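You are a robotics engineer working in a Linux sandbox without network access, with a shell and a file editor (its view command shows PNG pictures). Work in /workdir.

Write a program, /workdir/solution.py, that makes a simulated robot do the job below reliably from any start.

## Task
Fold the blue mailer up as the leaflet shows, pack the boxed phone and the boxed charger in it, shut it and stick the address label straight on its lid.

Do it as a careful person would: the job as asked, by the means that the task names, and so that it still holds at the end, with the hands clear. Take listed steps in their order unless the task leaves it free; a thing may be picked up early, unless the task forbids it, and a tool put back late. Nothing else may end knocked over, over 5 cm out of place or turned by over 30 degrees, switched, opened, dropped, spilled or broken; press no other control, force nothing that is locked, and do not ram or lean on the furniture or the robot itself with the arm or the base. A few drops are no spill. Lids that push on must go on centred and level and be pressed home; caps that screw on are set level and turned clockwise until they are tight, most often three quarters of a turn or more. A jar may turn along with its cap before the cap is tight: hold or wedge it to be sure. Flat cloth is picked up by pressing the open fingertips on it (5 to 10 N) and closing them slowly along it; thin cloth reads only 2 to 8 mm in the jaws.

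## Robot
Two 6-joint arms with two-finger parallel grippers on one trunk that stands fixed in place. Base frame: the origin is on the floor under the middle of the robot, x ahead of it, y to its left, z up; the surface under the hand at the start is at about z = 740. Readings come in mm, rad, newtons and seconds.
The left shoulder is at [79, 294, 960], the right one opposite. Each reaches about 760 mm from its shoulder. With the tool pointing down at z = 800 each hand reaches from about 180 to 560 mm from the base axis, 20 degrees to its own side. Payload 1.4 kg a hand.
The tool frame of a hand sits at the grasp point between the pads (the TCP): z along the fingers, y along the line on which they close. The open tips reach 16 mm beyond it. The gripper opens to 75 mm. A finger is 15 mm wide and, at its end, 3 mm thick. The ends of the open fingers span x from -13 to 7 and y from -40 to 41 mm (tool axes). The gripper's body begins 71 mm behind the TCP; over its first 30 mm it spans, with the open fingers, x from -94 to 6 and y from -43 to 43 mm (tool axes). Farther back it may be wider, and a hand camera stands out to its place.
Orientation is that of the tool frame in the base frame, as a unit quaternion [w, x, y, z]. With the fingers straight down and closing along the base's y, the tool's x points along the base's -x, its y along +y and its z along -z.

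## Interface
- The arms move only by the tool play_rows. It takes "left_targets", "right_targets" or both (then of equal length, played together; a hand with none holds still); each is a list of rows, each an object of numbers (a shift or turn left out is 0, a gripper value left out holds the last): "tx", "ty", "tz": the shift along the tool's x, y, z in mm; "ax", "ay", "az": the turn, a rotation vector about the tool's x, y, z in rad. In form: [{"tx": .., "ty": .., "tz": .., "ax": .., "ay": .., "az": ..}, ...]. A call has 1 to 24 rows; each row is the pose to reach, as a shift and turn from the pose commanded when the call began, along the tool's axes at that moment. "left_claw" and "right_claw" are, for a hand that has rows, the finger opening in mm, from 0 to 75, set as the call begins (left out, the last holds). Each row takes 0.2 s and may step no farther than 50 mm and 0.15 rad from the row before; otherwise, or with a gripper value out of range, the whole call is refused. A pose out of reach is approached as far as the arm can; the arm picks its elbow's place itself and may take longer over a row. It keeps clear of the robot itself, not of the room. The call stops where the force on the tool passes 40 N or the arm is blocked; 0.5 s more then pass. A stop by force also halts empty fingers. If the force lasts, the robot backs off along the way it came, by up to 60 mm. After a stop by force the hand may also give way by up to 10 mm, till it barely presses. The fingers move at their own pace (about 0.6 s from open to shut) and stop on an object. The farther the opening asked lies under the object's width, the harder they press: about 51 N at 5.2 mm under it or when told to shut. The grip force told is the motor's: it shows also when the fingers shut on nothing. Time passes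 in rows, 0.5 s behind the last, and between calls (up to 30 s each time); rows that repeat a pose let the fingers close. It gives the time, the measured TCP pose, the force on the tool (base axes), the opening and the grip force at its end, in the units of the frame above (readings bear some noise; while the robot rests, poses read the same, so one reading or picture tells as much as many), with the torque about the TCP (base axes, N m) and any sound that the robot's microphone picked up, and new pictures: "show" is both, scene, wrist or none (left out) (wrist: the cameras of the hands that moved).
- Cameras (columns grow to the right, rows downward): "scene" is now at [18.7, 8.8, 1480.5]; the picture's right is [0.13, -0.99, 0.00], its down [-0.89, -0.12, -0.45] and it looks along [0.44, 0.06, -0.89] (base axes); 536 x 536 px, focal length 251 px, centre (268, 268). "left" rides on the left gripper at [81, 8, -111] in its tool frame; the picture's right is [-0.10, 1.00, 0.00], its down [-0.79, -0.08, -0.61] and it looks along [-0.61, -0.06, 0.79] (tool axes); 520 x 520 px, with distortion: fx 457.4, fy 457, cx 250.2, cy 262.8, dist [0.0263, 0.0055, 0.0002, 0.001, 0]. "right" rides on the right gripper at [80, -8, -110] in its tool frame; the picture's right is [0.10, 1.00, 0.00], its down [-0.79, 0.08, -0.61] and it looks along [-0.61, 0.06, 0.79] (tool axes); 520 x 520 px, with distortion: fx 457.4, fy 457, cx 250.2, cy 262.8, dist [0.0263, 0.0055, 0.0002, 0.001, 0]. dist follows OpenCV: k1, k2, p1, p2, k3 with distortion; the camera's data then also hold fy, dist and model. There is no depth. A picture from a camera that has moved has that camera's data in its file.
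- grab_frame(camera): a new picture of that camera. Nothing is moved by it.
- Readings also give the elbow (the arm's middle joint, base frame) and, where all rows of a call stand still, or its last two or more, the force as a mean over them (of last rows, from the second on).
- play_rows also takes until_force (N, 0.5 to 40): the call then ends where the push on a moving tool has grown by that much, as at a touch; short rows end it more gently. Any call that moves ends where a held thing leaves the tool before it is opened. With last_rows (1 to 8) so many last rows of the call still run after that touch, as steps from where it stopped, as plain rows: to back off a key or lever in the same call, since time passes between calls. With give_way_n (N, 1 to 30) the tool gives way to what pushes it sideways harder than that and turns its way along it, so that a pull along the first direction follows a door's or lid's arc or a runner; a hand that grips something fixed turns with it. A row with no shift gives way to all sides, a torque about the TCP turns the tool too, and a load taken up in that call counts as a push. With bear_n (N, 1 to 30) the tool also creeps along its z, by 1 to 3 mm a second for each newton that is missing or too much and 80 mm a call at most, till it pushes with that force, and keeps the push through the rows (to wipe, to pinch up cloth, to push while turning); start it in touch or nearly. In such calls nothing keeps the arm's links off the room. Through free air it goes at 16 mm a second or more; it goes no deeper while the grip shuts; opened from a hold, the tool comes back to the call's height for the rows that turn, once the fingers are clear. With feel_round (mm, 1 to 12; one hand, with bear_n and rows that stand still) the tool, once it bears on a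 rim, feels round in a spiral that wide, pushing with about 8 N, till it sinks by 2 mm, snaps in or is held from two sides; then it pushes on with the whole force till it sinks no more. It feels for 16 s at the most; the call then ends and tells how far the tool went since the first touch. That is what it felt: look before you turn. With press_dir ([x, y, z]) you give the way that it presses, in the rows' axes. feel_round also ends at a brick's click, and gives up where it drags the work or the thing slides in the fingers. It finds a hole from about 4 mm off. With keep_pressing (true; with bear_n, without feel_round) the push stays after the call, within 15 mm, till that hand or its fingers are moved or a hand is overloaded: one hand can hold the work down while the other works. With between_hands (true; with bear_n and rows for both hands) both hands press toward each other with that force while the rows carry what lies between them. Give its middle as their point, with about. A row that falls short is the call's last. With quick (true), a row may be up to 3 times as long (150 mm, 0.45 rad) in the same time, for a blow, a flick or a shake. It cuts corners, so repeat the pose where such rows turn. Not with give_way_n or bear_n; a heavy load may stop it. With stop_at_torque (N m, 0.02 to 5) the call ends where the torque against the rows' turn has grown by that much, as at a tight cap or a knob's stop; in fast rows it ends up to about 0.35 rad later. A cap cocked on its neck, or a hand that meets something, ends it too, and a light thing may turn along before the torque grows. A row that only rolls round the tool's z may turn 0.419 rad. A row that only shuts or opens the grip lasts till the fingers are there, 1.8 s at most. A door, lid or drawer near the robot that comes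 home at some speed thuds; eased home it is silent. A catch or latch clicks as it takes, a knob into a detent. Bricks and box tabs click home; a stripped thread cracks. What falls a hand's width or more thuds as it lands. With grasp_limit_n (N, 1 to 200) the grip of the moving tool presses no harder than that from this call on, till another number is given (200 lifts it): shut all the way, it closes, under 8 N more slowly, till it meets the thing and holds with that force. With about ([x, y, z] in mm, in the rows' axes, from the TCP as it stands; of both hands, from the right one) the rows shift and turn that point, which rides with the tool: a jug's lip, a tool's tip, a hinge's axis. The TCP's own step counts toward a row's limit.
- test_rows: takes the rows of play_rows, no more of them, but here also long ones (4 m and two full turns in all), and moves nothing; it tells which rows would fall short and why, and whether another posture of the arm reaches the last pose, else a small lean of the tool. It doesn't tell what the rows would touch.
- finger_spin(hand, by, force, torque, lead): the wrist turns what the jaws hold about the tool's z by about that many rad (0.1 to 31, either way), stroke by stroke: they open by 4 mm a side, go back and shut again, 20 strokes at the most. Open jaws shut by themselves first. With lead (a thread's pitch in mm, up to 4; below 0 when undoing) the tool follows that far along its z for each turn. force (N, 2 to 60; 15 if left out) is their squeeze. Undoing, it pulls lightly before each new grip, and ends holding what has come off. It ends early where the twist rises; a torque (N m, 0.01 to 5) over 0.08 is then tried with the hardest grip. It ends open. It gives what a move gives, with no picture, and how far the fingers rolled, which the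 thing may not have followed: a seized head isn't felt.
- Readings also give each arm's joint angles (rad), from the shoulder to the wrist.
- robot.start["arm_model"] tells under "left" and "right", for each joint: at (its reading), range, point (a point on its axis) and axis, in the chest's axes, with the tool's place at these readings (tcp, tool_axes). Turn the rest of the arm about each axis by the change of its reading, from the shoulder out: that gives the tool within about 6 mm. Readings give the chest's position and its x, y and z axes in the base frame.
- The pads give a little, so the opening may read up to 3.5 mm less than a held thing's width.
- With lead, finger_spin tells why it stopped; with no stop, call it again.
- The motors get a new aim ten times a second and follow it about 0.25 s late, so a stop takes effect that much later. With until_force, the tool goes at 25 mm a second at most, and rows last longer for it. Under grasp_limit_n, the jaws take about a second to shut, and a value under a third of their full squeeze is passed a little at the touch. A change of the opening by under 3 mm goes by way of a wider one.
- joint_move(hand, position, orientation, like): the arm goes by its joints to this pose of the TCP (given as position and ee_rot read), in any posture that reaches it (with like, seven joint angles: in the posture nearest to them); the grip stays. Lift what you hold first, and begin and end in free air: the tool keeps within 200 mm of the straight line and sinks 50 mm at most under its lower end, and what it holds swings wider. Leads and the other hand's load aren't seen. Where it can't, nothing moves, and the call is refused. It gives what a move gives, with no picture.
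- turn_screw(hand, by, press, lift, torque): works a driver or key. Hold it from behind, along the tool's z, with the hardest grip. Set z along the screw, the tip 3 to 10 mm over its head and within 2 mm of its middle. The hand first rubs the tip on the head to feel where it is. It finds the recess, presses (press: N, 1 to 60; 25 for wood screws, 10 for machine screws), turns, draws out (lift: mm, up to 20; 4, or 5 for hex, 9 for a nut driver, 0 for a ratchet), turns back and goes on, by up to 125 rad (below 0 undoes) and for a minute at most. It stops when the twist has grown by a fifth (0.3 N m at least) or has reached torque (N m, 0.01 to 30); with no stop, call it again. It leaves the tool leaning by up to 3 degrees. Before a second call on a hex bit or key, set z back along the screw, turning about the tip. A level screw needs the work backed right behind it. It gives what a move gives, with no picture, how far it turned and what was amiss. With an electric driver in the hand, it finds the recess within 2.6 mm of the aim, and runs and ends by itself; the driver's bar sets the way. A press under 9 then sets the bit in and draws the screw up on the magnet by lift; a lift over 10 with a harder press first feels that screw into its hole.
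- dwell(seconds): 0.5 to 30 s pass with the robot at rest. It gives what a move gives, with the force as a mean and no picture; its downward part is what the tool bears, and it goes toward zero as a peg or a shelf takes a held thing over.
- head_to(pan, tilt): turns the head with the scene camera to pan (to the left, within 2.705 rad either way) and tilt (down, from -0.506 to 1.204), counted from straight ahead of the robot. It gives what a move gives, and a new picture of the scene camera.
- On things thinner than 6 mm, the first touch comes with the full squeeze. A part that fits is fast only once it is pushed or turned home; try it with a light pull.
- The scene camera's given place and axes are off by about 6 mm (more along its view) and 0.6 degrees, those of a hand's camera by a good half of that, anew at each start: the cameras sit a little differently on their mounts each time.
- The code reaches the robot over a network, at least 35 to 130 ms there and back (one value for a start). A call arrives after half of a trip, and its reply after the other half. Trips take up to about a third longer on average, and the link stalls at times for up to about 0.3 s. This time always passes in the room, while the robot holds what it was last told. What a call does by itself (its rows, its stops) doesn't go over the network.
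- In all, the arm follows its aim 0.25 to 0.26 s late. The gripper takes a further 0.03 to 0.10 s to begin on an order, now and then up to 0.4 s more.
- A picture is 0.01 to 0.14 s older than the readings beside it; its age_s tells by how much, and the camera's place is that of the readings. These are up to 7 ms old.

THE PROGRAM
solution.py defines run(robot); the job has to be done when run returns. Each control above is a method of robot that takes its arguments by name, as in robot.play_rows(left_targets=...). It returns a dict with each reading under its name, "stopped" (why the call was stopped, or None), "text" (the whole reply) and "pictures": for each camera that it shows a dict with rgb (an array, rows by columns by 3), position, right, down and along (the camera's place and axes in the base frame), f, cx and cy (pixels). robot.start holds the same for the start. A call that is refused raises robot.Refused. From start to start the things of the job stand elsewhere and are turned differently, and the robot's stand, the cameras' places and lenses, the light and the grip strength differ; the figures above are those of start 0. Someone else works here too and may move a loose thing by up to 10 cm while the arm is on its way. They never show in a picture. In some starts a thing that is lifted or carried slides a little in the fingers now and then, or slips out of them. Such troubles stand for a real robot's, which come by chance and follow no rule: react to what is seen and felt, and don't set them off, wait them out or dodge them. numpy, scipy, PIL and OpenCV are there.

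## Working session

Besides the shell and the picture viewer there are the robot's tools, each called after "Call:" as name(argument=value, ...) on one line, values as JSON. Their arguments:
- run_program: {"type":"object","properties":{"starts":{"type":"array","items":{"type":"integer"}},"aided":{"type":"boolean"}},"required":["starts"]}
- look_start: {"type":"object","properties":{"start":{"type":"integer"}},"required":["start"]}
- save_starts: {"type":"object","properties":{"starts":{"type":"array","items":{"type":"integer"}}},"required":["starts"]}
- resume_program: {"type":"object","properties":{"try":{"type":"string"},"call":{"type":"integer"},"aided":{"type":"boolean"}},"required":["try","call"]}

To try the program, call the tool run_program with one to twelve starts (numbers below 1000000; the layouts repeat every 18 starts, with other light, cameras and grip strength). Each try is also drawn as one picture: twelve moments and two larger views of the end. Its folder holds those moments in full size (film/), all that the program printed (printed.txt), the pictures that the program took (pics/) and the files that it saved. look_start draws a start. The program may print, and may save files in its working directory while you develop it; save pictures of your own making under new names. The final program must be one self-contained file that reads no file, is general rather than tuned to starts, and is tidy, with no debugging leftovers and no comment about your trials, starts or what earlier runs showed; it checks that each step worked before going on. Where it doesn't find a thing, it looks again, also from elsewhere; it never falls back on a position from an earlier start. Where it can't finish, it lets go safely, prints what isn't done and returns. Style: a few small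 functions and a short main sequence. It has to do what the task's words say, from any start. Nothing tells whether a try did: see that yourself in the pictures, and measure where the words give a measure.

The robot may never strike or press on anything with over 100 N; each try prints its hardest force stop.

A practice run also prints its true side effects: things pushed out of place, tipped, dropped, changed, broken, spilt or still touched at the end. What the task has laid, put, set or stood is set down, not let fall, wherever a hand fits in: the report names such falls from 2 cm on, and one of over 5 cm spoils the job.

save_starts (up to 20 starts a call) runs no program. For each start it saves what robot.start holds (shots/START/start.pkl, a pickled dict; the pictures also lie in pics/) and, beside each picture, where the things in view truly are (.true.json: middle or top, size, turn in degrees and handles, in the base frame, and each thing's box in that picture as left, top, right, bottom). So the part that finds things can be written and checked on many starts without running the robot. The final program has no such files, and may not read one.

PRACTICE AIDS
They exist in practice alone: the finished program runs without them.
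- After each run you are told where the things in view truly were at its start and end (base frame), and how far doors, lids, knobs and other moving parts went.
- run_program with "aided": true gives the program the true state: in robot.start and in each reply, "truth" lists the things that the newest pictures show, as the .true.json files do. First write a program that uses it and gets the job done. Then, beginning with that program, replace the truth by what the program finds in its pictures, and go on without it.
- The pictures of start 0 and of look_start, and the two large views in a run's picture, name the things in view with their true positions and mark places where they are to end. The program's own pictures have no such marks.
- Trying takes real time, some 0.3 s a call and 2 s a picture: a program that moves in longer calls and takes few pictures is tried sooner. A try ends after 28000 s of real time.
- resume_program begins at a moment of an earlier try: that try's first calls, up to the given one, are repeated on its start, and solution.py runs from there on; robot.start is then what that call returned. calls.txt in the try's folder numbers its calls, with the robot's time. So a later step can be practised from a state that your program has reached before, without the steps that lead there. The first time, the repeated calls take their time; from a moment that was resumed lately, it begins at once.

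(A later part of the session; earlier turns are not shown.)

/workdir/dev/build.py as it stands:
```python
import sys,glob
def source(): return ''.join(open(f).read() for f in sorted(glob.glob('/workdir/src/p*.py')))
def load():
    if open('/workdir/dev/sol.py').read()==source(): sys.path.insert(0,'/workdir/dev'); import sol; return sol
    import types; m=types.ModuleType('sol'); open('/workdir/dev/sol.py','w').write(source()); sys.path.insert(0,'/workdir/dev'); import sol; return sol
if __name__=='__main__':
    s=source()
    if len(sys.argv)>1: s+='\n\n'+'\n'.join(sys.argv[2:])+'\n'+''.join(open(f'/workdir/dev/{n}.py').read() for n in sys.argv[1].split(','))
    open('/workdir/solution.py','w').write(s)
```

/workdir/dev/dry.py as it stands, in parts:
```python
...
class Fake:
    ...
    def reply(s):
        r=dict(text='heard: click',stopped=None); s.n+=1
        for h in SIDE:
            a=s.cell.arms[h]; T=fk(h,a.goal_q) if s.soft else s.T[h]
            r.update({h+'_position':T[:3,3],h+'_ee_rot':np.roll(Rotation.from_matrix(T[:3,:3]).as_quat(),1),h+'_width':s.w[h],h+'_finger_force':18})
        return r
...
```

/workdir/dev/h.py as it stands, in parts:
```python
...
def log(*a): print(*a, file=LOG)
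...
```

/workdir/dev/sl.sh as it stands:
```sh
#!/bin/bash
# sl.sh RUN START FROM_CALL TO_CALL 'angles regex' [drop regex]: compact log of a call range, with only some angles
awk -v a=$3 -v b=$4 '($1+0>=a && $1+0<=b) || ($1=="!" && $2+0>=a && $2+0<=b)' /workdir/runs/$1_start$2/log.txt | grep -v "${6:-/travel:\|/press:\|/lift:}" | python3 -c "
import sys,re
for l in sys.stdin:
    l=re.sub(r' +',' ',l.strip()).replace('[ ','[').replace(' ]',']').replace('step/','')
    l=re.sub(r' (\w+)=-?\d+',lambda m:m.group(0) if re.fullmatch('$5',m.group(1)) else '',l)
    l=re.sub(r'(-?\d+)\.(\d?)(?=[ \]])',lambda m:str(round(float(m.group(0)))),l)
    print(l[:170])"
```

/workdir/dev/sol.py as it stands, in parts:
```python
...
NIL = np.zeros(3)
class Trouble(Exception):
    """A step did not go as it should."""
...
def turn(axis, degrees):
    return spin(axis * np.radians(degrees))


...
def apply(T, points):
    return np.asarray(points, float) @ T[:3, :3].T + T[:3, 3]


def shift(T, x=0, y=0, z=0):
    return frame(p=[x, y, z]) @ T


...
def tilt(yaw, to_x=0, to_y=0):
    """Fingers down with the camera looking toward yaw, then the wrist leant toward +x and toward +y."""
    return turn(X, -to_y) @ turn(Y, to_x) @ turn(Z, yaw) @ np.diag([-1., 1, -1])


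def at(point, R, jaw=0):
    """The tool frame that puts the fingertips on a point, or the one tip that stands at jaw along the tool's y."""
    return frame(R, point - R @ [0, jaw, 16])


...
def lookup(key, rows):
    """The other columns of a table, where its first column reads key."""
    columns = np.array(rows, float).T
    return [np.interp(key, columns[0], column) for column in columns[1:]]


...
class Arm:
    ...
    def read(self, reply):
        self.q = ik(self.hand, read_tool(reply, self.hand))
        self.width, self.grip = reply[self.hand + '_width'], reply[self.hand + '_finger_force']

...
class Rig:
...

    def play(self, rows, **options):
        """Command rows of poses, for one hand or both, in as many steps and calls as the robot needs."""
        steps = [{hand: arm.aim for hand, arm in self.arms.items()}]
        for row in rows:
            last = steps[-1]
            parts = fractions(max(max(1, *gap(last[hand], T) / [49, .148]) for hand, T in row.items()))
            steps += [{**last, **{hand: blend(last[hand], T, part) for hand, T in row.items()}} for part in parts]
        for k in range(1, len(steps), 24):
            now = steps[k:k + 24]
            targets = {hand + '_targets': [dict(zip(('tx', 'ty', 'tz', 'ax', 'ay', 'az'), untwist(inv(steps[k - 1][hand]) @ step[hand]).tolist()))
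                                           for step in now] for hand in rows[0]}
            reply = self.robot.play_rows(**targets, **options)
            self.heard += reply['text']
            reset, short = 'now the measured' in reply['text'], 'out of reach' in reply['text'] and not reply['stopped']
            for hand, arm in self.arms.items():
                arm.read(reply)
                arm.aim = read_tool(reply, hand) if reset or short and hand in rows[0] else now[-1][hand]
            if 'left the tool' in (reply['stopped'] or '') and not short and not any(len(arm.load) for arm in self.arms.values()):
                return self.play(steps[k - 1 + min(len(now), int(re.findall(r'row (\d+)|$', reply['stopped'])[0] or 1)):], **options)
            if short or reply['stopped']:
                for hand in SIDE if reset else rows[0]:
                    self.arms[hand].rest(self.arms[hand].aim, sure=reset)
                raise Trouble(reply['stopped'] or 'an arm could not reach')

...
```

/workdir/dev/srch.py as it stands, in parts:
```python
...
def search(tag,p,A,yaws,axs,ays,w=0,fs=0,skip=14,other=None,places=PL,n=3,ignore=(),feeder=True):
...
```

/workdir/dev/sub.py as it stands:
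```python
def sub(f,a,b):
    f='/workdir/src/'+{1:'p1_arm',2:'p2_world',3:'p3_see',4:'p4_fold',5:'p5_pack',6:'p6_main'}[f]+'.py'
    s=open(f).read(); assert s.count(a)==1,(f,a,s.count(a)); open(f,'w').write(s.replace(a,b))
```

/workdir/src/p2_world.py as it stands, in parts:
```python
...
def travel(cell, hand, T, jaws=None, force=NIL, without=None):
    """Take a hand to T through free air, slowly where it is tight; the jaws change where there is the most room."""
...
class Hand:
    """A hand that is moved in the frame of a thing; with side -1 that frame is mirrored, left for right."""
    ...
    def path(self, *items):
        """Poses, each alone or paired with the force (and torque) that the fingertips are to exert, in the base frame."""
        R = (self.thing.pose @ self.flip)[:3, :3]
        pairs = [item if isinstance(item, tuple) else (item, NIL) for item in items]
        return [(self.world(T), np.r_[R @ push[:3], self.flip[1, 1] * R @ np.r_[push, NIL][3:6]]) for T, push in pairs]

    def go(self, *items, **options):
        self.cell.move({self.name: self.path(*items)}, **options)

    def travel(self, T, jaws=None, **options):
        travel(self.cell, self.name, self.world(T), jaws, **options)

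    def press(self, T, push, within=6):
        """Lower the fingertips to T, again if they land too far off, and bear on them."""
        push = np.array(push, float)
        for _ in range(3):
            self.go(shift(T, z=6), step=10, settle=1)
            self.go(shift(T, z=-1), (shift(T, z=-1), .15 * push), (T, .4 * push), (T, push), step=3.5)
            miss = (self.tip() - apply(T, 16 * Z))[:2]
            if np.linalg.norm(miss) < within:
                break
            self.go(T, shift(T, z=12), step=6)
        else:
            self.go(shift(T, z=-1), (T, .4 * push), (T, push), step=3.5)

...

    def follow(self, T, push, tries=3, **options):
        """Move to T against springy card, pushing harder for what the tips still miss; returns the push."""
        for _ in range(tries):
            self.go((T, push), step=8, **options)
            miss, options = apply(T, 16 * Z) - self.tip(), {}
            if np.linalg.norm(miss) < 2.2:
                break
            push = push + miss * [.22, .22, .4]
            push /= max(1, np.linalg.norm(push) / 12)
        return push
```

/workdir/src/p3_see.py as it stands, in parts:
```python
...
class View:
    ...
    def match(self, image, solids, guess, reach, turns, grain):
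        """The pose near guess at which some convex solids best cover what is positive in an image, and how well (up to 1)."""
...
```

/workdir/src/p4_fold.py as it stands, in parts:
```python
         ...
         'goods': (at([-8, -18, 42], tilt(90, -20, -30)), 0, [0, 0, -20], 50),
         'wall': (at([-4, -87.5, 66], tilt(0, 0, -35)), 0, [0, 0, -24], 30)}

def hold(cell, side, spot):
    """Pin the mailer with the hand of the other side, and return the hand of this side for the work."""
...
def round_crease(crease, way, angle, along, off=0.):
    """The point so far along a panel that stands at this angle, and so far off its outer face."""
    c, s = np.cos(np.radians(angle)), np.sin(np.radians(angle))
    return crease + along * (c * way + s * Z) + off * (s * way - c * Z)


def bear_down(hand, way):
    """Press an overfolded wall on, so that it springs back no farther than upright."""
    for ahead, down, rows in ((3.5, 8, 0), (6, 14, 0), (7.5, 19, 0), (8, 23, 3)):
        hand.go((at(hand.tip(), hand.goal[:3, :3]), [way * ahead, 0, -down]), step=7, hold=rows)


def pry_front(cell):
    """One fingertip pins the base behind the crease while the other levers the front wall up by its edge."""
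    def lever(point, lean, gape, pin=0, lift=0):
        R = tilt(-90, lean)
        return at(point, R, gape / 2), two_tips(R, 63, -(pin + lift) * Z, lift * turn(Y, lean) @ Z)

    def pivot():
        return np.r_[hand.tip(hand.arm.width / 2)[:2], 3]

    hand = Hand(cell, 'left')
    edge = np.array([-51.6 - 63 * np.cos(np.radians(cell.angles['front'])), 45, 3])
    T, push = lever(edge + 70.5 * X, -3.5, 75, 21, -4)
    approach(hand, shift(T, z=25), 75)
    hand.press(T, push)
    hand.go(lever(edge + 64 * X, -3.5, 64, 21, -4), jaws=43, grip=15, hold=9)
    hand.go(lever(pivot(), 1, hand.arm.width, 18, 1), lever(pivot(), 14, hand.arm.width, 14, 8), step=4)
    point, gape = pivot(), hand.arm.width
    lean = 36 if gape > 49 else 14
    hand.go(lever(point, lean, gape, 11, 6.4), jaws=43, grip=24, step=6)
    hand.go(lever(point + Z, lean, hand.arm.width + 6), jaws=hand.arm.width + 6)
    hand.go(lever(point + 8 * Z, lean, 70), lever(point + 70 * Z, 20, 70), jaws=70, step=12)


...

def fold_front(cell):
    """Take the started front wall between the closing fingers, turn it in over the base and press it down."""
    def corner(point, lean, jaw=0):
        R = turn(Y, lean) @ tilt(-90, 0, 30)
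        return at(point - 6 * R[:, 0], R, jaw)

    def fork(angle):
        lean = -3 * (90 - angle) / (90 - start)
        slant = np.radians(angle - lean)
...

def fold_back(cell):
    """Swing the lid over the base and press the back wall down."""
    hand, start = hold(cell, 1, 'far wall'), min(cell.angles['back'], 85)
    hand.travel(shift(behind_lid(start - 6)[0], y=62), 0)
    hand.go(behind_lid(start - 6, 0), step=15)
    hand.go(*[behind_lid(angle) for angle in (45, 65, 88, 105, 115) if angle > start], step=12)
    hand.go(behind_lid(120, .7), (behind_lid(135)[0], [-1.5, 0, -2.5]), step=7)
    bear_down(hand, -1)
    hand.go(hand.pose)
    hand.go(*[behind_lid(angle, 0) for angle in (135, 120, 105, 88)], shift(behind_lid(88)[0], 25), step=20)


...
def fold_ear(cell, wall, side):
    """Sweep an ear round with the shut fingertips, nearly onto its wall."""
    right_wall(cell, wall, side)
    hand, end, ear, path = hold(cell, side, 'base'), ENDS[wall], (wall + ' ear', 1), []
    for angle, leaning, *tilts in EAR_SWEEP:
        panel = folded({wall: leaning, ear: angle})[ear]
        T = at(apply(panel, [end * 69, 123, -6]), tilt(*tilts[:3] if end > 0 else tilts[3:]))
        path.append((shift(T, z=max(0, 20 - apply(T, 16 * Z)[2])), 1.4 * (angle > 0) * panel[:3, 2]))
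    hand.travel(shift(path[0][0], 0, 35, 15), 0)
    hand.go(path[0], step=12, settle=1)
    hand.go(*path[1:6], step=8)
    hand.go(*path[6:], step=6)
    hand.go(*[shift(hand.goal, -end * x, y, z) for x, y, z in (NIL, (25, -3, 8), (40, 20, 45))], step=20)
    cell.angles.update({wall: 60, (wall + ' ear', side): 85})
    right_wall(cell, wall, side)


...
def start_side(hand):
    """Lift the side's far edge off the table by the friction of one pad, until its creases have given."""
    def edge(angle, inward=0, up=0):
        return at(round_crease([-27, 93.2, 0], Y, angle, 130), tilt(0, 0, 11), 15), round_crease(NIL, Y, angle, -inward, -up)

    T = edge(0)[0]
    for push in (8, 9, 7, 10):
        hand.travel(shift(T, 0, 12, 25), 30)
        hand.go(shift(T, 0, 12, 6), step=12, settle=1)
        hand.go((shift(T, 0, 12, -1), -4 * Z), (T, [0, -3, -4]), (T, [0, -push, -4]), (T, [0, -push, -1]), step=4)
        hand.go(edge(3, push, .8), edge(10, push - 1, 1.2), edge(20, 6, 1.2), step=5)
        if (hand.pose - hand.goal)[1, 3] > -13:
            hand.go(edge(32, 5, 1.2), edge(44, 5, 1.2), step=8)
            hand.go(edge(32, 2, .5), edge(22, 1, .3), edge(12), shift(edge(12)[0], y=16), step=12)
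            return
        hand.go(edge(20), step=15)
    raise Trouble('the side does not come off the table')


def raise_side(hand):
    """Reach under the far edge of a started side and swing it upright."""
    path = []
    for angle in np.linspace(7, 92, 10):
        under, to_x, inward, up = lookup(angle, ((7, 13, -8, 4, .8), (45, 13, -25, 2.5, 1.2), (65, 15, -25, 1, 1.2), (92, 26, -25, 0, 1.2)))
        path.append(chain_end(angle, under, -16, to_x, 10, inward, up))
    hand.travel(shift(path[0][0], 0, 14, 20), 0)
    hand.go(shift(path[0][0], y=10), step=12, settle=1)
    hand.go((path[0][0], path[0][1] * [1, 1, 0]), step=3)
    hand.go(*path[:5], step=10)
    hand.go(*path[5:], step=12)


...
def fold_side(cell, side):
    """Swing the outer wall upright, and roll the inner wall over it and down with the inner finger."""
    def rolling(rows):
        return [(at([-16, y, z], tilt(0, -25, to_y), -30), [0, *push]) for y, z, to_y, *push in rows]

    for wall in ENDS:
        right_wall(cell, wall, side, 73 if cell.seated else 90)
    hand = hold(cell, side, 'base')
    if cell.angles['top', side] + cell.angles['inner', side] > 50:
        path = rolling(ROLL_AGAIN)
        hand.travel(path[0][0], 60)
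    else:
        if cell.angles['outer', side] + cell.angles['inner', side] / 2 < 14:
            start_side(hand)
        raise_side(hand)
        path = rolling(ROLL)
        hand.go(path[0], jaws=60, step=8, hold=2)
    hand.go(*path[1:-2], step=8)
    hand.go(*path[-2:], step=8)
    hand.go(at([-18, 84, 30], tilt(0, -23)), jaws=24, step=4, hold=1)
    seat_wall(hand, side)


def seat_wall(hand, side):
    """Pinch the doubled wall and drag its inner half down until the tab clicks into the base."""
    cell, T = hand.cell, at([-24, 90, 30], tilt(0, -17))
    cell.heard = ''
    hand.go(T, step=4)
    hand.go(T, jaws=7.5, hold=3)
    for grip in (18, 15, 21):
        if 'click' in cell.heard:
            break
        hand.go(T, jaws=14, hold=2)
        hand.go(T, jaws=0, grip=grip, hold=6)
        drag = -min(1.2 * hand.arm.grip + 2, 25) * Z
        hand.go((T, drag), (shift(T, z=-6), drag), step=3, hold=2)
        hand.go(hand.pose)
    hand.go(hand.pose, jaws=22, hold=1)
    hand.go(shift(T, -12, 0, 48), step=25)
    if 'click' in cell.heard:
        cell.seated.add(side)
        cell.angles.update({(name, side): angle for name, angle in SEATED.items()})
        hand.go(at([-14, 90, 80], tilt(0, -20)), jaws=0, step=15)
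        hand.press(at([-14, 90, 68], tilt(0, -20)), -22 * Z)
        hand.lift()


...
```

```bash
cd /workdir; grep -h "pry_front:" runs/089_start13/log.txt | grep -v "press\|travel" | sed -E 's/ +/ /g; s/step\///' | cut -c1-120 | head -16; echo; for s in 0 3 5; do grep -h "pry_front:" runs/089_start$s/log.txt | grep -v "press\|travel" | sed -E 's/ +/ /g; s/step\///' | cut -c1-120 | head -10; echo; done
```

```text
102 pry_front:1001 l [-87.3 44.7 -1.4] e[-4.8 -0.3 -2.4] w64 g9 r18 | M[373 41 1.2] 
103 pry_front:1002 l [-84.8 44.6 8.1] e[ 1.6 0.2 -2.6] w62 g10 r14 | M[373 41 1.2] F=17
104 pry_front:1005 l [-74.8 44.8 12.9] e[ 5. 0.5 -8.3] w43 g0 r13 | M[373 40 1.3] 
105 pry_front:1006 l [-76.1 43.7 20.6] e[-1.7 -0.7 2.2] w49 g0 r4 | M[374 40 1.2] 
106 pry_front:1007 l [-89. 44.9 85. ] e[-1.5 0.5 0.1] w70 g0 r7 | M[374 40 1.2] 
118 pry_front:1001 l [-87.6 44.4 -1.6] e[-5. -0.6 -2.6] w64 g12 r17 | M[370 41 1.6] 
119 pry_front:1002 l [-83.2 43.1 6.7] e[ 3.5 -1.3 -4. ] w50 g0 r14 | M[369 40 1.6] 
120 pry_front:1005 l [-75.9 43.7 12.1] e[ 3.3 0.8 -5.7] w42 g0 r14 | M[367 40 1.6] 
121 pry_front:1006 l [-80.5 43.9 17.8] e[-2.3 1. -0.3] w48 g0 r1 | M[367 40 1.8] 
122 pry_front:1007 l [-93.8 42.4 84.5] e[-2.1 -0.5 -0.5] w70 g0 r9 | M[369 41 1.6] 
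134 pry_front:1001 l [-87.2 44.6 -1.5] e[-4.6 -0.4 -2.5] w64 g9 r18 | M[365 41 1.9] 
135 pry_front:1002 l [-84.9 44.4 8.2] e[ 1.4 -0. -2.6] w63 g10 r16 | M[365 41 1.9] F=18
136 pry_front:1005 l [-72.6 43.8 12.3] e[ 7.2 -0.4 -9.2] w42 g0 r11 | M[366 40 2.2] F=3
137 pry_front:1006 l [-75. 43.2 19.1] e[-1.2 -1. 0.9] w48 g0 r1 | M[368 39 1.8] F=3
138 pry_front:1007 l [-88.7 43.7 83.9] e[-1.5 -0.5 -1.1] w70 g0 r8 | M[367 40 1.8] F=3

 63 pry_front:1001 l [-88.3 43.5 -0.1] e[-5.8 -1.5 -1.1] w60 g13 r17 | M[373 36 4.7] 
 64 pry_front:1002 l [-85.3 43.4 9.1] e[ 2.2 0.1 -1.1] w59 g12 r17 | M[373 36 4.7] F=16
 65 pry_front:1005 l [-76.8 43.9 19.1] e[ 3.7 0.6 -1.3] w59 g25 r16 | M[373 36 4.7] F=38
 66 pry_front:1006 l [-83.6 44.5 24.8] e[-0.6 1.2 1.5] w66 g0 r0 | M[372 37 4.9] F=13
 67 pry_front:1007 l [-91.4 43.7 84.7] e[-2. 0.4 -0.3] w70 g0 r4 | M[372 37 4.7] F=13
 79 pry_front:1001 l [-87.1 42.7 -0.2] e[-5.8 -2.3 -1.3] w60 g10 r18 | M[370 37 4.9] F=12
 80 pry_front:1002 l [-84.2 42.8 9.3] e[ 2. 0.4 -0.9] w59 g11 r14 | M[370 37 4.9] F=29
 81 pry_front:1005 l [-77.6 43.7 24.8] e[1.9 1.2 4.5] w47 g16 r18 | M[370 37 4.9] F=56
 82 pry_front:1006 l [-76.9 42. 22.8] e[ 0. -0.6 3.3] w53 g0 r3 | M[373 37 5.3] F=22
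 83 pry_front:1007 l [-91. 43.5 84.2] e[-2.4 1. -0.8] w70 g0 r10 | M[370 39 4.9] F=21

 92 pry_front:1001 l [-88.4 42.9 1.2] e[-5.9 -2.1 0.1] w60 g14 r19 | M[365 -5 -0.4] 
 93 pry_front:1002 l [-85.7 41.9 10.4] e[ 1.8 -0.8 0.2] w60 g13 r17 | M[365 -5 -0.4] F=16
 94 pry_front:1005 l [-78.1 41.7 20.7] e[2.8 0. 0.2] w59 g24 r17 | M[365 -5 -0.4] F=38
 95 pry_front:1006 l [-84.4 43. 25. ] e[-1.3 1.3 1.8] w65 g0 r3 | M[364 -4 -0.2] F=13
 96 pry_front:1007 l [-90.3 41.8 83.2] e[-0.6 0.1 -1.7] w70 g0 r8 | M[364 -4 -0.2] F=13
108 pry_front:1001 l [-87.2 44.2 1.1] e[-6.1 -0.8 0. ] w60 g10 r21 | M[362 -4 0.0] F=13
109 pry_front:1002 l [-84.7 43.2 10.5] e[ 1.6 -0.6 0.2] w59 g12 r18 | M[362 -4 0.0] F=30
110 pry_front:1005 l [-78.2 43.7 25.4] e[1.7 0.9 5.1] w47 g16 r20 | M[362 -4 0.0] F=56
111 pry_front:1006 l [-75.3 41.2 22. ] e[ 2.2 -1.5 2.3] w53 g0 r11 | M[367 -4 0.4] F=23
112 pry_front:1007 l [-89.4 41.3 85.2] e[-0.5 -1.5 0.2] w70 g0 r7 | M[364 -3 0.4] F=23

127 pry_front:1001 l [-87.3 41.8 -0. ] e[-4.8 -3.2 -1.1] w60 g10 r21 | M[361 64 0.0] 
128 pry_front:1002 l [-84.9 41.2 9.2] e[ 1.5 -0.5 -1. ] w58 g14 r18 | M[361 64 0.0] F=16
129 pry_front:1005 l [-74.3 40.9 15.5] e[ 5.9 -0.2 -4.7] w45 g0 r12 | M[362 64 0.2] F=8
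130 pry_front:1006 l [-78.2 41.1 20.6] e[-1.1 0. 1.6] w51 g0 r2 | M[362 64 0.2] F=9
131 pry_front:1007 l [-89.4 41.9 82.4] e[ 0. 0.8 -2.6] w70 g0 r6 | M[362 66 0.1] F=9
143 pry_front:1001 l [-86.6 41.9 -0.1] e[-4.7 -3.1 -1.1] w60 g10 r22 | M[361 67 0.1] F=9
144 pry_front:1002 l [-84.4 41.6 9. ] e[ 1.3 -0.4 -1.3] w60 g13 r18 | M[361 67 0.1] F=25
145 pry_front:1005 l [-77.1 42. 21.8] e[2.5 0.5 1.3] w53 g20 r15 | M[362 67 0.1] F=49
146 pry_front:1006 l [-77.1 40.2 22. ] e[ 2.3 -1.3 0.6] w59 g0 r5 | M[362 66 0.4] F=20
147 pry_front:1007 l [-88.3 42. 81.4] e[ 0. 0.5 -3.5] w70 g0 r5 | M[363 67 0.2] F=20
```

```bash
cd /workdir; for s in 3 5 8 14 1; do grep -h "fold_ear:\|=== [5678] " runs/089_start$s/log.txt | grep -v "press\|travel" | python3 -c "
import sys,re
for l in sys.stdin:
    if l.startswith('==='): print(l[:32]); continue
    l=re.sub(r' +',' ',l.strip()).replace('[ ','[').replace(' ]',']').replace('step/','').replace('fold_ear:','')
    l=re.sub(r' (\w+)=-?\d+',lambda m:m.group(0) if re.fullmatch('F|.fe',m.group(1)) else '',l)
    l=re.sub(r'(-?\d+)\.(\d?)(?=[ \]])',lambda m:str(round(float(m.group(0)))),l); print(l[:120])
" | head -10; done
```

```text
=== 5 fold the left front ear (c
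202 1110 l [-82 113 20] e[-3 0 0] w0 g38 r6 | M[378 -9 -3] F=80 lfe=-6 rfe=-6
203 1111 l [-51 94 15] e[-27 0 -12] w0 g38 r8 | M[378 -9 -4] F=95 lfe=27 rfe=-6
204 1112 l [-58 68 15] e[-15 5 -12] w0 g39 r5 | M[380 -10 -5] F=96 lfe=22 rfe=-6
205 1113 l [-15 83 65] e[-12 0 -7] w0 g38 r5 | M[393 -13 -14] F=101 lfe=12 rfe=-6
258 1110 l [-82 114 21] e[-2 1 1] w0 g34 r3 | M[375 -2 1] F=82 lfe=12 rfe=-6
259 1111 l [-23 93 29] e[1 -2 2] w0 g34 r4 | M[375 -2 1] F=81 lfe=97 rfe=-6
260 1112 l [-44 63 23] e[-2 0 -4] w0 g34 r2 | M[375 -2 1] F=71 lfe=164 rfe=-6
261 1113 l [1 82 72] e[3 -1 0] w0 g34 r6 | M[375 -2 1] F=70 lfe=84 rfe=-6
=== 6 fold the right front ear (
=== 5 fold the left front ear (c
248 1110 l [-78 113 20] e[2 0 0] w0 g37 r4 | M[375 61 -5] lfe=-9 F=84 rfe=-9
249 1111 l [-22 94 27] e[2 0 0] w0 g38 r4 | M[375 61 -5] lfe=98 F=83 rfe=-9
250 1112 l [-43 63 23] e[0 0 -4] w0 g38 r4 | M[375 61 -5] lfe=162 F=73 rfe=-9
251 1113 l [1 85 70] e[3 2 -2] w0 g37 r3 | M[375 61 -5] lfe=83 F=72 rfe=-9
=== 6 fold the right front ear (
273 1110 r [-79 -112 20] e[0 1 0] w0 g36 r4 | M[375 61 -5] lfe=83 F=84 rfe=-9
274 1111 r [-44 -100 18] e[-20 -5 -9] w0 g36 r7 | M[375 61 -5] lfe=83 F=93 rfe=32
275 1112 r [-58 -70 17] e[-16 -6 -10] w0 g36 r6 | M[375 61 -5] lfe=83 F=93 rfe=24
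276 1113 r [-17 -89 64] e[-14 -6 -8] w0 g37 r4 | M[392 60 7] lfe=83 F=93 rfe=16
=== 5 fold the left front ear (c
341 1110 l [-83 113 16] e[-4 0 -4] w0 g44 r9 | M[374 33 -1] lfe=-7 F=85 rfe=-7
342 1111 l [-17 92 27] e[7 -2 -1] w0 g44 r6 | M[377 31 -3] lfe=104 F=82 rfe=-7
343 1112 l [-36 62 23] e[6 -2 -4] w0 g44 r5 | M[377 31 -3] lfe=160 F=70 rfe=-7
344 1113 l [5 83 72] e[7 0 0] w0 g43 r5 | M[377 31 -3] lfe=82 F=69 rfe=-7
=== 6 fold the right front ear (
374 1110 r [-78 -111 22] e[2 2 2] w0 g44 r8 | M[376 31 -3] lfe=82 F=85 rfe=-7
375 1111 r [-42 -101 14] e[-18 -7 -13] w0 g44 r6 | M[376 31 -3] lfe=82 F=92 rfe=47
376 1112 r [-60 -71 10] e[-18 -8 -17] w0 g43 r5 | M[377 32 -2] lfe=82 F=89 rfe=24
377 1113 r [-21 -89 57] e[-19 -6 -15] w0 g44 r5 | M[390 33 9] lfe=82 F=93 rfe=21
=== 5 fold the left front ear (c
225 1110 l [-75 112 24] e[4 -1 4] w0 g37 r7 | M[375 15 -1] lfe=-8 F=84 rfe=-8
226 1111 l [-49 93 17] e[-25 -1 -10] w0 g37 r8 | M[377 15 -2] lfe=30 F=95 rfe=-8
227 1112 l [-56 65 18] e[-14 2 -9] w0 g37 r5 | M[378 14 -3] lfe=22 F=96 rfe=-8
228 1113 l [-12 83 67] e[-10 0 -5] w0 g37 r4 | M[389 10 -12] lfe=13 F=103 rfe=-8
273 1110 l [-82 113 20] e[-3 0 0] w0 g41 r7 | M[372 17 5] lfe=12 F=83 rfe=-8
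274 1111 l [-22 94 30] e[3 -1 2] w0 g41 r3 | M[372 17 5] lfe=97 F=83 rfe=-8
275 1112 l [-44 63 24] e[-1 0 -3] w0 g40 r3 | M[372 17 5] lfe=163 F=71 rfe=-8
276 1113 l [2 84 73] e[4 0 2] w0 g41 r5 | M[372 17 5] lfe=85 F=71 rfe=-8
=== 6 fold the right front ear (
=== 5 fold the left front ear (c
320 1110 l [-75 114 19] e[4 1 -1] w0 g38 r4 | M[368 64 0] lfe=-5 F=78 rfe=-5
321 1111 l [-48 93 20] e[-24 -1 -7] w0 g38 r6 | M[369 63 -1] lfe=31 F=95 rfe=-5
322 1112 l [-56 67 20] e[-14 4 -7] w0 g38 r4 | M[370 63 -1] lfe=23 F=95 rfe=-5
323 1113 l [-13 85 68] e[-11 2 -4] w0 g38 r4 | M[384 62 -10] lfe=13 F=99 rfe=-5
367 1110 l [-75 112 21] e[4 -1 1] w0 g41 r7 | M[368 63 1] lfe=13 F=81 rfe=-5
368 1111 l [-23 95 29] e[1 0 2] w0 g41 r4 | M[368 63 1] lfe=97 F=82 rfe=-5
369 1112 l [-43 66 25] e[-1 2 -2] w0 g42 r4 | M[368 63 1] lfe=160 F=70 rfe=-5
370 1113 l [0 86 72] e[2 2 0] w0 g42 r4 | M[368 63 1] lfe=82 F=70 rfe=-5
=== 6 fold the right front ear (
```

```bash
cd /workdir; cat dev/fine.py | head -60; cat dev/earopt.py | head -40
```

```text
"""fine gripper/box geometry for designing paths (uses src)"""
import build,sys; S=build.load(); from sol import *
from scipy.spatial import ConvexHull
np.set_printoptions(precision=1,suppress=True,linewidth=200)
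def skin(V,step=5.):
    V=np.array(V,float); out=[]
    for s in ConvexHull(V).simplices:
        a,b,c=V[s]; n=int(max(np.linalg.norm(a-b),np.linalg.norm(a-c),np.linalg.norm(b-c))/step)+1
        out+=[a+(b-a)*i/n+(c-a)*j/n for i in range(n+1) for j in range(n+1-i)]
    out=np.array(out); _,i=np.unique(np.round(out/step),axis=0,return_index=True); return np.r_[out[i],V]
def bx(x,y,z): return [(a,b,c) for a in x for b in y for c in z]
def cyl(c0,c1,r):
    c0,c1=np.array(c0,float),np.array(c1,float); d=(c1-c0)/np.linalg.norm(c1-c0); u=np.cross(d,[.3,.5,.8]); u/=np.linalg.norm(u); v=np.cross(d,u)
    return [c+r*(np.cos(a)*u+np.sin(a)*v) for c in (c0,c1) for a in np.arange(12)*np.pi/6]
FING=np.r_[skin(bx((-6,6),(0,3),(16,))+bx((-40,6),(0,10),(-25,)),4),skin(bx((-40,6),(0,10),(-25,))+bx((-70,6),(0,24),(-62,)),7),skin(bx((-90,6),(0,24),(-71,-62)),12)]
REST=np.r_[skin(bx((-70,-20),(-57,57),(-73,-88)),12),skin(bx((-94,6),(-43,43),(-71,-101)),12),skin(cyl([-44,0,-100],[-44,0,-195],30),16),skin(bx((72,105),(-6,22),(-138,-105)),14),skin(bx((-20,80),(-4,4),(-128,-120)),14)]
def cloud(w): f=FING+[0,w/2,0]; return np.r_[f,f*[1,-1,1],REST]
POLY={}
for n,(*_,A) in PANELS.items():
    A=A[ConvexHull(A).vertices]; E=np.roll(A,-1,0)-A; N=np.c_[E[:,1],-E[:,0]]/np.linalg.norm(E,axis=1)[:,None]; POLY[n]=(N,(A*N).sum(1))
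def pdist(P,F,n):
    """signed distance of points (mailer frame) to a panel"""
    Q=apply(inv(F[n]),P); N,c=POLY[n]; d=(Q[:,:2]@N.T-c).max(1); h=np.abs(Q[:,2]-1.5)-1.5
    return np.where((d>0)|(h>0),np.hypot(np.maximum(d,0),np.maximum(h,0)),np.maximum(d,h))
PLATE=stack([block(np.eye(4),[-77,-420,815],[162,420,858],12),block(np.eye(4),[-50,-50,873],[50,50,1500],30)])
class Stub: 
    def __init__(s,h): s.hand,s.load=h,np.zeros((0,4))
def balls(h,q,w): return Arm.balls(Stub(h),q,w)
def placed(T,side,x,y,yaw=0): F=np.diag([1.,side,1,1]); return on_table(x,y,yaw)@F@T@F
def reach(T,sides=(1,-1),xs=(365,390),ys=(20,50),yaws=(-3,3)):
    return min(margin(HAND[s],placed(T,s,x,y,a)) for s in sides for x in xs for y in ys for a in yaws)
def plate(T,w,sides=(1,-1),x=360,y=35): return min(clearance(PLATE,balls(HAND[s],ik(HAND[s],placed(T,s,x,y)),w)).min() for s in sides)
from fine import *
wall=sys.argv[1]; end=ENDS[wall]; ear=(wall+' ear',1); C=cloud(0); up=16-C[:,2]
ST=[(-12,78),(15,80),(45,80),(70,78),(95,74),(120,68),(140,63),(155,60)]
r,h=float(sys.argv[2]),float(sys.argv[3])
grid=[(a,b,c) for a in range(-40,91,10) for b in range(-35,36,5) for c in range(20,56,5)]
cost=[];info=[]
for th,W in ST:
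    A={'front':80,'back':68,('front ear',1):85 if end>0 else 0}; A.update({wall:W,ear:th}); F=folded(A)
    others=[F]+([folded({**A,'back':62}),folded({**A,'back':78})] if end<0 else [folded({**A,'back':W+6}),folded({**A,'back':W-6})])
    face=apply(F[ear],[end*(51.6+h),90+r,0]); n=-F[ear][:3,2]; row=[];inf=[]
    for g in grid:
        R=tilt(*g); tipc=C[up<6]@R.T-16*R[:,2]; tip=face-n*(tipc@n).min(); T=at(tip,R); P=apply(T,C)
        floor=P[up>12,2].min()-3
        if floor<6: row.append(-50); inf.append(None); continue
        e=(pdist(P[up>12],F,ear)/np.minimum(up[up>12]/20,3)).min()
        w=pdist(P,F,wall).min()
        o=min(pdist(P,G,k).min() for G in others for k in (['back',('wing',1),'lid','tuck',('back ear',1)] if end<0 else [('wing',1),'lid','tuck','front',('front ear',1)]))
        sc=min(2.5*e+2,w+4,o-2,floor-2,12)
        m=p=None
        if sc>-6: m=reach(T); p=plate(T,0); sc=min(sc,100*m-2,p+6)
        row.append(sc if m is not None else -30); inf.append((tip,e,w,o,floor,m,p))
    cost.append(-np.array(row)); info.append(inf)
G=np.array(grid,float); D=cdist(G*[.6,1,1],G*[.6,1,1]); acc=np.exp(cost[0]/4); back=[]
for c in cost[1:]:
    tot=acc[:,None]+(D/45)**2; back.append(tot.argmin(0)); acc=tot.min(0)+np.exp(c/4)
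k=[acc.argmin()]
for b in back[::-1]: k.insert(0,b[k[0]])
for (th,W),j,c,inf in zip(ST,k,cost,info):
    tip,*rest=inf[j]; print(th,W,grid[j],tip,'score %.1f best %.1f'%(-c[j],-c.min()),'ear %.1f wall %.0f other %.0f floor %.0f reach %.2f plate %.0f'%tuple(rest))
```

```bash
cd /workdir; python3 - <<'E'
import glob,re,sys
sys.path.insert(0,'dev'); import pickle
for d in sorted(glob.glob('runs/089_start*')):
    L=open(d+'/log.txt').read().split('\n')
    out=''
    for i,l in enumerate(L):
        m=re.match(r'\s*(\d+) \S*seat_wall:(\d+)\s+(\w) \[(.*?)\] e\[(.*?)\] w(\d+) g(\d+)',l)
        if 'click' in l: out+=' CLICK'
        if m:
            h=m[3]; t=re.search(h+r't=(\d+)',l); inn=re.search(h+r'i=(\d+)',l)
            ln=int(m[2])
            if ln==int(sys.argv[1]) if len(sys.argv)>1 else False: pass
            out+=(f'\n{d[-2:]} {m[1]} ' if ln==min(int(x) for x in re.findall(r'seat_wall:(\d+)','\n'.join(L))) else ' ')+f'{ln%100}:w{m[6]}g{m[7]}t{t[1] if t else 0}'
    print(out)
E
```

```text
t1 478 6:w24g1t72 7:w9g8t68 11:w14g1t66 12:w9g35t68 14:w9g35t68
t1 578 6:w56g53t0 7:w56g53t0 11:w56g52t0 12:w56g18t0 14:w56g19t0
t1 679 6:w54g54t0 7:w54g54t0 11:w54g54t0 12:w54g18t0 14:w54g15t0


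14 381 6:w23g1t86 7:w9g11t69 11:w14g1t69 12:w9g18t70 CLICK 14:w9g19t83 15:w9g19t84 16:w22g0t83 17:w22g0t83 20:w0g40t83
14 445 6:w24g0t88 7:w9g13t70 11:w14g0t70 12:w9g15t70 CLICK 14:w9g16t82 15:w9g15t82 16:w22g0t81 17:w22g0t81 20:w0g40t81

t3 427 6:w24g2t76 7:w9g14t68 11:w14g1t67 12:w9g32t69 14:w9g33t70 15:w9g33t70 11:w14g1t68 12:w9g11t68 14:w9g12t75 15:w9g12t75 11:w14g0t73 12:w9g22t73 14:w9g23t76 15:w9g23t76 16:w22g0t74 17:w22g0t74
t3 460 6:w24g0t73 7:w8g31t73 11:w14g0t73 12:w9g18t73 CLICK 14:w9g18t82 15:w9g18t82 16:w22g0t81 17:w22g0t81 20:w0g38t81
t3 533 6:w24g1t95 7:w9g36t68 11:w14g0t70 12:w9g32t70 14:w9g31t71 15:w9g31t71 11:w14g0t74 12:w9g14t74 CLICK 14:w10g14t87 15:w9g13t87 16:w22g0t86 17:w22g0t86 20:w0g37t86

t5 422 6:w24g1t86 7:w16g31t76 11:w15g13t76 12:w14g16t74 14:w15g15t74 15:w13g17t72 11:w13g5t71 12:w9g18t70 CLICK 14:w9g19t83 15:w9g19t84 16:w22g0t82 17:w22g0t82 20:w0g38t82
t5 490 6:w24g0t4 7:w8g0t4 11:w14g0t4 12:w2g24t4 14:w3g19t4 15:w3g19t4 11:w14g0t4 12:w2g17t4 14:w3g17t4 15:w2g16t4 11:w14g0t4 12:w2g21t4 14:w2g22t4 15:w2g22t4 16:w22g0t4 17:w22g0t4
t5 530 6:w24g1t88 7:w15g42t78 11:w16g12t78 12:w15g17t77 14:w15g16t76 15:w14g18t74 11:w14g15t73 12:w13g13t72 14:w13g13t72 15:w12g9t71 11:w17g2t71 12:w10g15t69 14:w9g24t70 15:w9g25t70 16:w22g0t69 17:w22g0t69
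t5 555 6:w28g20t0 7:w10g26t13 11:w12g3t32 12:w9g17t35 14:w9g18t74 15:w9g17t74 11:w14g1t60 12:w8g32t61 14:w8g32t61 15:w8g32t61 11:w15g6t55 12:w8g34t58 14:w9g34t59 15:w9g34t59 16:w22g0t49 17:w22g0t32


t8 588 6:w24g1t91 7:w9g19t69 11:w14g1t71 12:w9g15t70 CLICK 14:w9g16t81 15:w9g17t81 16:w22g0t81 17:w22g0t81 20:w0g42t81
t8 656 6:w23g0t0 7:w7g2t0 11:w14g0t0 12:w2g28t0 14:w3g16t0 15:w3g15t0 11:w13g0t0 12:w2g20t0 14:w3g18t0 15:w3g16t0 11:w14g0t0 12:w2g25t0 14:w2g24t0 15:w2g24t0 16:w23g0t0 17:w23g0t0
t8 695 6:w24g0t90 7:w9g35t69 11:w14g0t70 12:w9g38t69 14:w9g37t69 15:w9g37t69 11:w14g0t70 12:w9g15t69 CLICK 14:w9g16t81 15:w9g16t82 16:w22g0t81 17:w22g0t81 20:w0g43t81
```

```bash
cd /workdir; cat runs/08[0-9]_start*/log.txt | grep -h '^   ! ' | sed -E 's/^ +! [0-9]+ //; s/-?[0-9]+(\.[0-9]+)?/N/g' | sort | uniq -c | sort -rn | cut -c1-420 | head -20; grep -h -A6 "force on tool passed" runs/089_start{5,14}/log.txt | grep -v TROUBLE | cut -c1-130 | head -24
```

```text
     15 ['stopped in row N (left hand): the held thing left the tool; the commanded pose is now the measured one']
      7 ['heard: click']
      6 ["right hand out of reach, approached as far as the arm can: row N (row N: the arm would meet the robot's body; short by N mm and N rad)"]
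      4 ['stopped in row N (left hand): the force on the tool passed its limit at N N (the readings are from after the stop); the commanded pose is now the measured one']
      4 ["left hand out of reach, approached as far as the arm can: row N (row N: the arm would meet the robot's body; short by N mm and N rad)"]
      3 ['stopped in row N (right hand): the force on the tool passed its limit at N N (the readings are from after the stop); the commanded pose is now the measured one']
      2 ['the left forearm leant on something, up to N N']
      2 ['right hand out of reach, approached as far as the arm can: row N (row N: the arm would meet the other arm; short by N mm and N rad)']
```

```bash
cd /workdir; for f in runs/0[78][0-9]_start*/log.txt; do grep -A1 "^   ! .*force on the tool passed" $f | python3 -c "
import sys,re
t=sys.stdin.read()
for m in re.finditer(r'! (\d+) .*row (\d+) \((\w+).*limit at (\d+) N.*\n\s*\d+ (\S+).*?(w\d+ g\d+)',t): print('$f'[5:17],*m.groups())"; done; bash dev/sl.sh 089 3 723 745 'Lid|Tk' | cut -c1-150
```

```text
082_start11/ 154 2 left 40 step/pry_front:969 w62 g0
082_start2/l 85 11 left 40 slide_mailer/together:917 w0 g40
089_start1/l 263 6 right 40 slide_good/press:516 w28 g0
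089_start1/l 687 2 right 40 stand_by/travel:457 w75 g0
089_start14/ 124 6 right 40 step/raise_back:1034 w75 g0
089_start14/ 687 2 left 40 stick_label/take_label:1449 w0 g42
089_start5/l 86 2 left 40 slide_mailer/together:954 w0 g0
723 TRACK ['s', 'r'] err [3 2 0] ri:103/96 lfe:79/90 lt:84/90 rbe:80/89 rfe:78/89 li:95/89 Lid:91/91 Tk:87/88 lbe:78/90 (1.1s)
732 stick_label/take_label:1445 l [42 328 79] e[1 -1 -1] w27 g0 r5 | M[375 38 -2] Lid=91 Tk=88
734 stick_label/take_label:1446 l [60 326 73] e[0 0 1] w27 g0 r5 | M[375 38 -2] Lid=91 Tk=88
736 stick_label/take_label:1447 l [61 326 85] e[-2 1 -2] w27 g0 r3 | M[375 38 -2] Lid=91 Tk=88
737 stick_label/take_label:1449 l [56 325 79] e[-2 -1 -4] w14 g0 r3 | M[375 38 -2] Lid=91 Tk=88
738 stick_label/take_label:1449 l [57 325 81] e[1 -1 1] w7 g0 r3 | M[375 38 -2] Lid=91 Tk=88
739 stick_label/take_label:1449 l [60 325 85] e[6 -1 7] w0 g50 r5 | M[375 38 -2] Lid=91 Tk=88
740 stick_label/take_label:1450 l [84 321 178] e[1 -1 3] w0 g50 r4 | M[375 38 -2] Lid=91 Tk=88
743 TRACK ['s', 'l'] err [30 -111 39] ri:103/96 F:87/84 lfe:78/89 lt:84/90 rbe:80/90 rfe:78/89 li:95/89 lbe:78/90 (0.4s)
744 let_go/let_go:1566 l [31 90 143] e[0 -2 -2] w8 g0 r5 | M[375 38 -2] Lid=91 Tk=88
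```

```bash
cd /workdir; cat > /tmp/e.py <<'E'
import sys; sys.path.insert(0,'/workdir/dev')
from sub import sub
# --- play: go on once after a force stop
sub(1,'''    def play(self, rows, **options):
        """Command rows of poses, for one hand or both, in as many steps and calls as the robot needs."""''',
'''    def play(self, rows, patient=True, **options):
        """Command rows of poses, for one hand or both, in as many steps and calls as the robot needs.

        The rows go on after one jolt, and after card has slipped from the fingers; any other stop is trouble.
        """''')
sub(1,'''            reset, short = 'now the measured' in reply['text'], 'out of reach' in reply['text'] and not reply['stopped']
''','''            stop = reply['stopped'] or ''
            reset, short = 'now the measured' in reply['text'], 'out of reach' in reply['text'] and not stop
''')
sub(1,'''            if 'left the tool' in (reply['stopped'] or '') and not short and not any(len(arm.load) for arm in self.arms.values()):
                return self.play(steps[k - 1 + min(len(now), int(re.findall(r'row (\\d+)|$', reply['stopped'])[0] or 1)):], **options)
            if short or reply['stopped']:''','''            jolt, slip = 'force' in stop and patient, 'left the tool' in stop and not any(len(arm.load) for arm in self.arms.values())
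            if reset and (jolt or slip):
                row = min(len(now), int(re.findall(r'row (\\d+)|$', stop)[0] or 1))
                return self.play(steps[k - 1 + row:], patient and not jolt, **options)
            if short or stop:''')
sub(1,"raise Trouble(reply['stopped'] or 'an arm could not reach')","raise Trouble(stop or 'an arm could not reach')")
sub(2,'''    def follow(self, T, push, tries=3, **options):''','''    def follow(self, T, push, tries=3, within=2.2, **options):''')
sub(2,"if np.linalg.norm(miss) < 2.2:","if np.linalg.norm(miss) < within:")
# --- holds
sub(4,"at([-4, -87.5, 66], tilt(0, 0, -35))","at([-10, -89.5, 66], tilt(0, 0, -35))")
# --- pry
sub(4,'''    hand = Hand(cell, 'left')
    edge = np.array([-51.6 - 63 * np.cos(np.radians(cell.angles['front'])), 45, 3])''','''    hand, start = Hand(cell, 'left'), np.radians(cell.angles['front'])
    edge = np.array([-51.6 - 63 * np.cos(start), 45, 3])''')
sub(4,"jaws=43, grip=15, hold=9)","jaws=58 * np.cos(.8 * start), grip=25, hold=9)")
# --- fold_front
a=open('/workdir/src/p4_fold.py').read(); i=a.index('def fold_front'); j=a.index('def fold_back')
sub(4,a[i:j],'''def at_front(point, lean, jaw=0):
    """The tool frame that puts the lower corner of a fingertip on a point, with the jaws across the front wall."""
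    R = turn(Y, lean) @ tilt(-90, 0, 30)
    return at(point - 6 * R[:, 0], R, jaw)


def on_front(angle, along, off=0., y=10):
    return round_crease([-51.6, y, 1.5], -X, angle, along, off)


def fork_front(hand, start):
    """Take the started front wall between the closing fingers, turn it in over the base and let it back."""
    def fork(angle):
        lean = -3 * (90 - angle) / (90 - start)
        slant = np.radians(angle - lean)
        point = on_front(angle, 63, 1.5) - depth * turn(Y, lean) @ Z
        return at_front(point, lean, -min(gape - 8, (depth * np.cos(slant) + 3) / np.sin(slant)) / 2), [0, 0, -5, 0, 200, 0]

    edge, inner = on_front(start, 63, 1.5), on_front(start, max(10, 63 - 22 / np.sin(np.radians(start))), -1.5)
    gape = inner[0] - edge[0] + 8
    depth = edge[2] - inner[2] - 2 + .05 * gape
    hand.travel(shift(at_front(inner, -3, gape / 2), z=30), gape)
    hand.press(at_front(inner, -3, gape / 2), -5 * Z)
    hand.go((fork(start)[0], -6 * Z), jaws=0, grip=25, hold=5)
    for angles in ((35, 45), (60, 75, 90)):
        hand.go(*[fork(max(angle, start)) for angle in angles], step=5.5)
    hand.go(*[(at_front(on_front(90 + lean, 63 - depth), lean), [0, 0, -6, 0, 200, 0]) for lean in (10, 20, 36)], jaws=0, grip=50, step=8)
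    hand.go((at_front(on_front(115, 38, 2), 22, -12.5), [1, 0, -1]), jaws=25, step=6, hold=1)
    hand.go(*[at_front(on_front(*spot), lean, -12.5) for *spot, lean in ((100, 38, 2, 10, 10), (75, 42, 3, 14, 0), (52, 52, 4, 22, 0))], step=10)


def fold_front(cell):
    """Bring the front wall up, sweep it in over the base and press it down."""
    hand, start = hold(cell, 1, 'far wall'), max(cell.angles['front'], 15)
    if start < 45:
        fork_front(hand, start)
    else:
        T = at_front(on_front(start - 12, 52, 4, 22), 0, -12.5)
        hand.travel(shift(T, z=40), 25)
        hand.go(T, step=12)
    hand.go(hand.goal, settle=1)
    hand.go(*[(at_front(on_front(angle, 54, 2, 22), lean, -12.5), on_front(angle, 0, -push) - on_front(0, 0))
              for angle, lean, push in ((72, 0, .5), (92, 3, 1), (110, 5, 1.5), (128, 5, 3))], step=8)
    bear_down(hand, 1)
    hand.go(*[shift(hand.pose, x, 0, z) for x, z in ((0, 0), (-14, 14), (-38, 24), (-62, 28), (-58, 70))], step=12)


''')
# --- ears
sub(4,"apply(panel, [end * 69, 123, -6])","apply(panel, [end * 69, 125 if angle < 80 else 123, -6])")
sub(4,'''    hand.go(*path[1:6], step=8)
    hand.go(*path[6:], step=6)''','''    hand.go(path[1], step=8)
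    for T, push in path[2:6]:
        hand.follow(T, push, within=6)
    hand.go(*path[6:], step=6)''')
# --- start_side
a=open('/workdir/src/p4_fold.py').read(); i=a.index('    def edge(angle, inward=0, up=0):'); j=a.index('def raise_side')
sub(4,a[i:j],'''    def edge(angle, inward=0, up=0):
        lean, under = lookup(angle, ((0, 15, 0), (10, 20, 0), (20, 30, 1), (32, 30, 4), (44, 30, 12), (56, 30, 16)))
        R = tilt(0, 0, lean)
        return at(round_crease([-27, 93.2, 0], Y, angle, 130) + under * R[:, 2], R, 15), round_crease(NIL, Y, angle, -inward, -up)

    T = edge(0)[0]
    for push in (10.5, 11, 9, 12):
        hand.travel(shift(T, 0, 12, 25), 30)
        hand.go(shift(T, 0, 12, 6), step=12, settle=1)
        hand.go((shift(T, 0, 12, -1), -4 * Z), (T, [0, -3, -4]), (T, [0, -push, -4]), (T, [0, -push, -1]), step=4)
        hand.go(edge(3, push, .8), edge(10, push - 2, 1.2), edge(20, 6, 1.2), step=5)
        if (hand.pose - hand.goal)[1, 3] > -13:
            hand.go(edge(32, 5, 1.2), edge(44, 4, 1.2), edge(56, 3, 1.2), step=8)
            hand.go(edge(44, 1, .5), edge(32, 1, .5), edge(22, 1, .3), edge(12), shift(edge(12)[0], y=16), step=12)
            return
        hand.go(edge(20), step=15)
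    raise Trouble('the side does not come off the table')


''')
# --- seat_wall
sub(4,'''    hand.go(at([-18, 84, 30], tilt(0, -23)), jaws=24, step=4, hold=1)
''','''    hand.go(at([-20, 84, 26], tilt(0, -20)), jaws=24, step=4, hold=1)
''')
a=open('/workdir/src/p4_fold.py').read(); i=a.index("    cell, T = hand.cell, at([-24, 90, 30]"); j=a.index("    if 'click' in cell.heard:\n        cell.seated")
sub(4,a[i:j],'''    cell, T, drag = hand.cell, at([-29, 90, 30], tilt(0, -11)), [4, 0, -26]
    cell.heard = ''
    for _ in range(3):
        hand.go(shift(T, z=-9), jaws=22, step=4)
        hand.go((T, 3 * Z), jaws=7.5, step=4, hold=3)
        if not 10.8 < hand.arm.width < 20:
            break
    for grip in (17, 15, 19, 16, 21, 17) * (5 < hand.arm.width < 20):
        if 'click' in cell.heard:
            break
        hand.go(T, jaws=13, hold=2)
        hand.go(T, jaws=0, grip=7, hold=5)
        hand.go(T, jaws=0, grip=grip, hold=3)
        if hand.arm.grip < 23:
            hand.go((T, drag), (shift(T, z=-6), drag), step=3, hold=2)
            hand.go(hand.pose)
    hand.go(hand.pose, jaws=max(22, min(hand.arm.width + 10, 75)), hold=1)
    hand.go(shift(T, -8, 0, 48), step=25)
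''')
E
python3 /tmp/e.py; python3 - <<'E'
import pickle
s=pickle.load(open('/workdir/shots/0/start.pkl','rb')); print([k for k in s], s.get('head pan, tilt'))
import glob
print([tuple(pickle.load(open(f,'rb'))['head pan, tilt']) for f in sorted(glob.glob('/workdir/shots/*/start.pkl'))])
E
cat dev/off.py; ls runs/089_start3
```

```text
['stopped', 'text', 'clock', 'left_position', 'left_ee_rot', 'left_contact_force', 'left_ft_torque', 'left_width', 'left_finger_force', 'left_joint angles', 'left_elbow', 'right_position', 'right_ee_rot', 'right_contact_force', 'right_ft_torque', 'right_width', 'right_finger_force', 'right_joint angles', 'right_elbow', 'chest position', 'chest axes', 'head pan, tilt', 'pictures', 'arm_model'] [0.136, 1.107]
[(0.136, 1.107), (0.384, 1.03), (0.007, 1.079), (0.152, 1.154), (0.213, 1.162), (0.136, 1.201), (0.098, 1.084), (0.063, 1.133), (-0.014, 1.061), (0.19, 1.11), (0.127, 1.051), (0.005, 1.114), (0.066, 1.068), (0.281, 1.107), (0.175, 1.141), (0.066, 1.091), (0.215, 1.035), (-0.044, 1.103)]
"""offline helpers: revive dumped views / states"""
import build,pickle,glob,sys,time,os; S=build.load(); from sol import *
np.set_printoptions(precision=1,suppress=True,linewidth=200)
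def records(path):
    with open(path,'rb') as f:
        while f.peek(1): yield pickle.load(f)
def revive(d,start):
    v=View.__new__(View); v.__dict__.update(d); v.sort(*table_tint(start['pictures'][v.name])); return v
class Rob:
    def __init__(s,start): s.start=start
def calibrated(run):
    d=next(records(f'/workdir/runs/{run}/cal.pkl')); c=Cell(Rob(d['start'])); views=[revive(v,d['start']) for v in d['views']]
    c.mailer.pose=d['pose']; return c,views,d
def state(run,k=99):
    al=list(records(f'/workdir/runs/{run}/states.pkl')); st=[s for s in al if s['k']==k][-1]
    start=next((s['start'] for s in al if s['start']),None) or (next(records(f'/workdir/runs/{run}/cal.pkl'))['start'] if os.path.exists(f'/workdir/runs/{run}/cal.pkl') else pickle.load(open('/workdir/shots/0/start.pkl','rb')))
    cell=Cell(Rob(start)); d=pickle.loads(st['cell']); d.pop('robot')
    for h,a in d.pop('arms').items(): cell.arms[h].__dict__.update(a)
    for t,x in zip([cell.mailer,cell.label,*cell.goods],[d.pop('mailer'),d.pop('label'),*d.pop('goods')]): t.__dict__.update(x)
    cell.__dict__.update(d); return cell,st
cal.pkl
calls.txt
film
film.png
log.txt
looks.pkl
pics
printed.txt
servo.pkl
solution.py
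states.pkl
```

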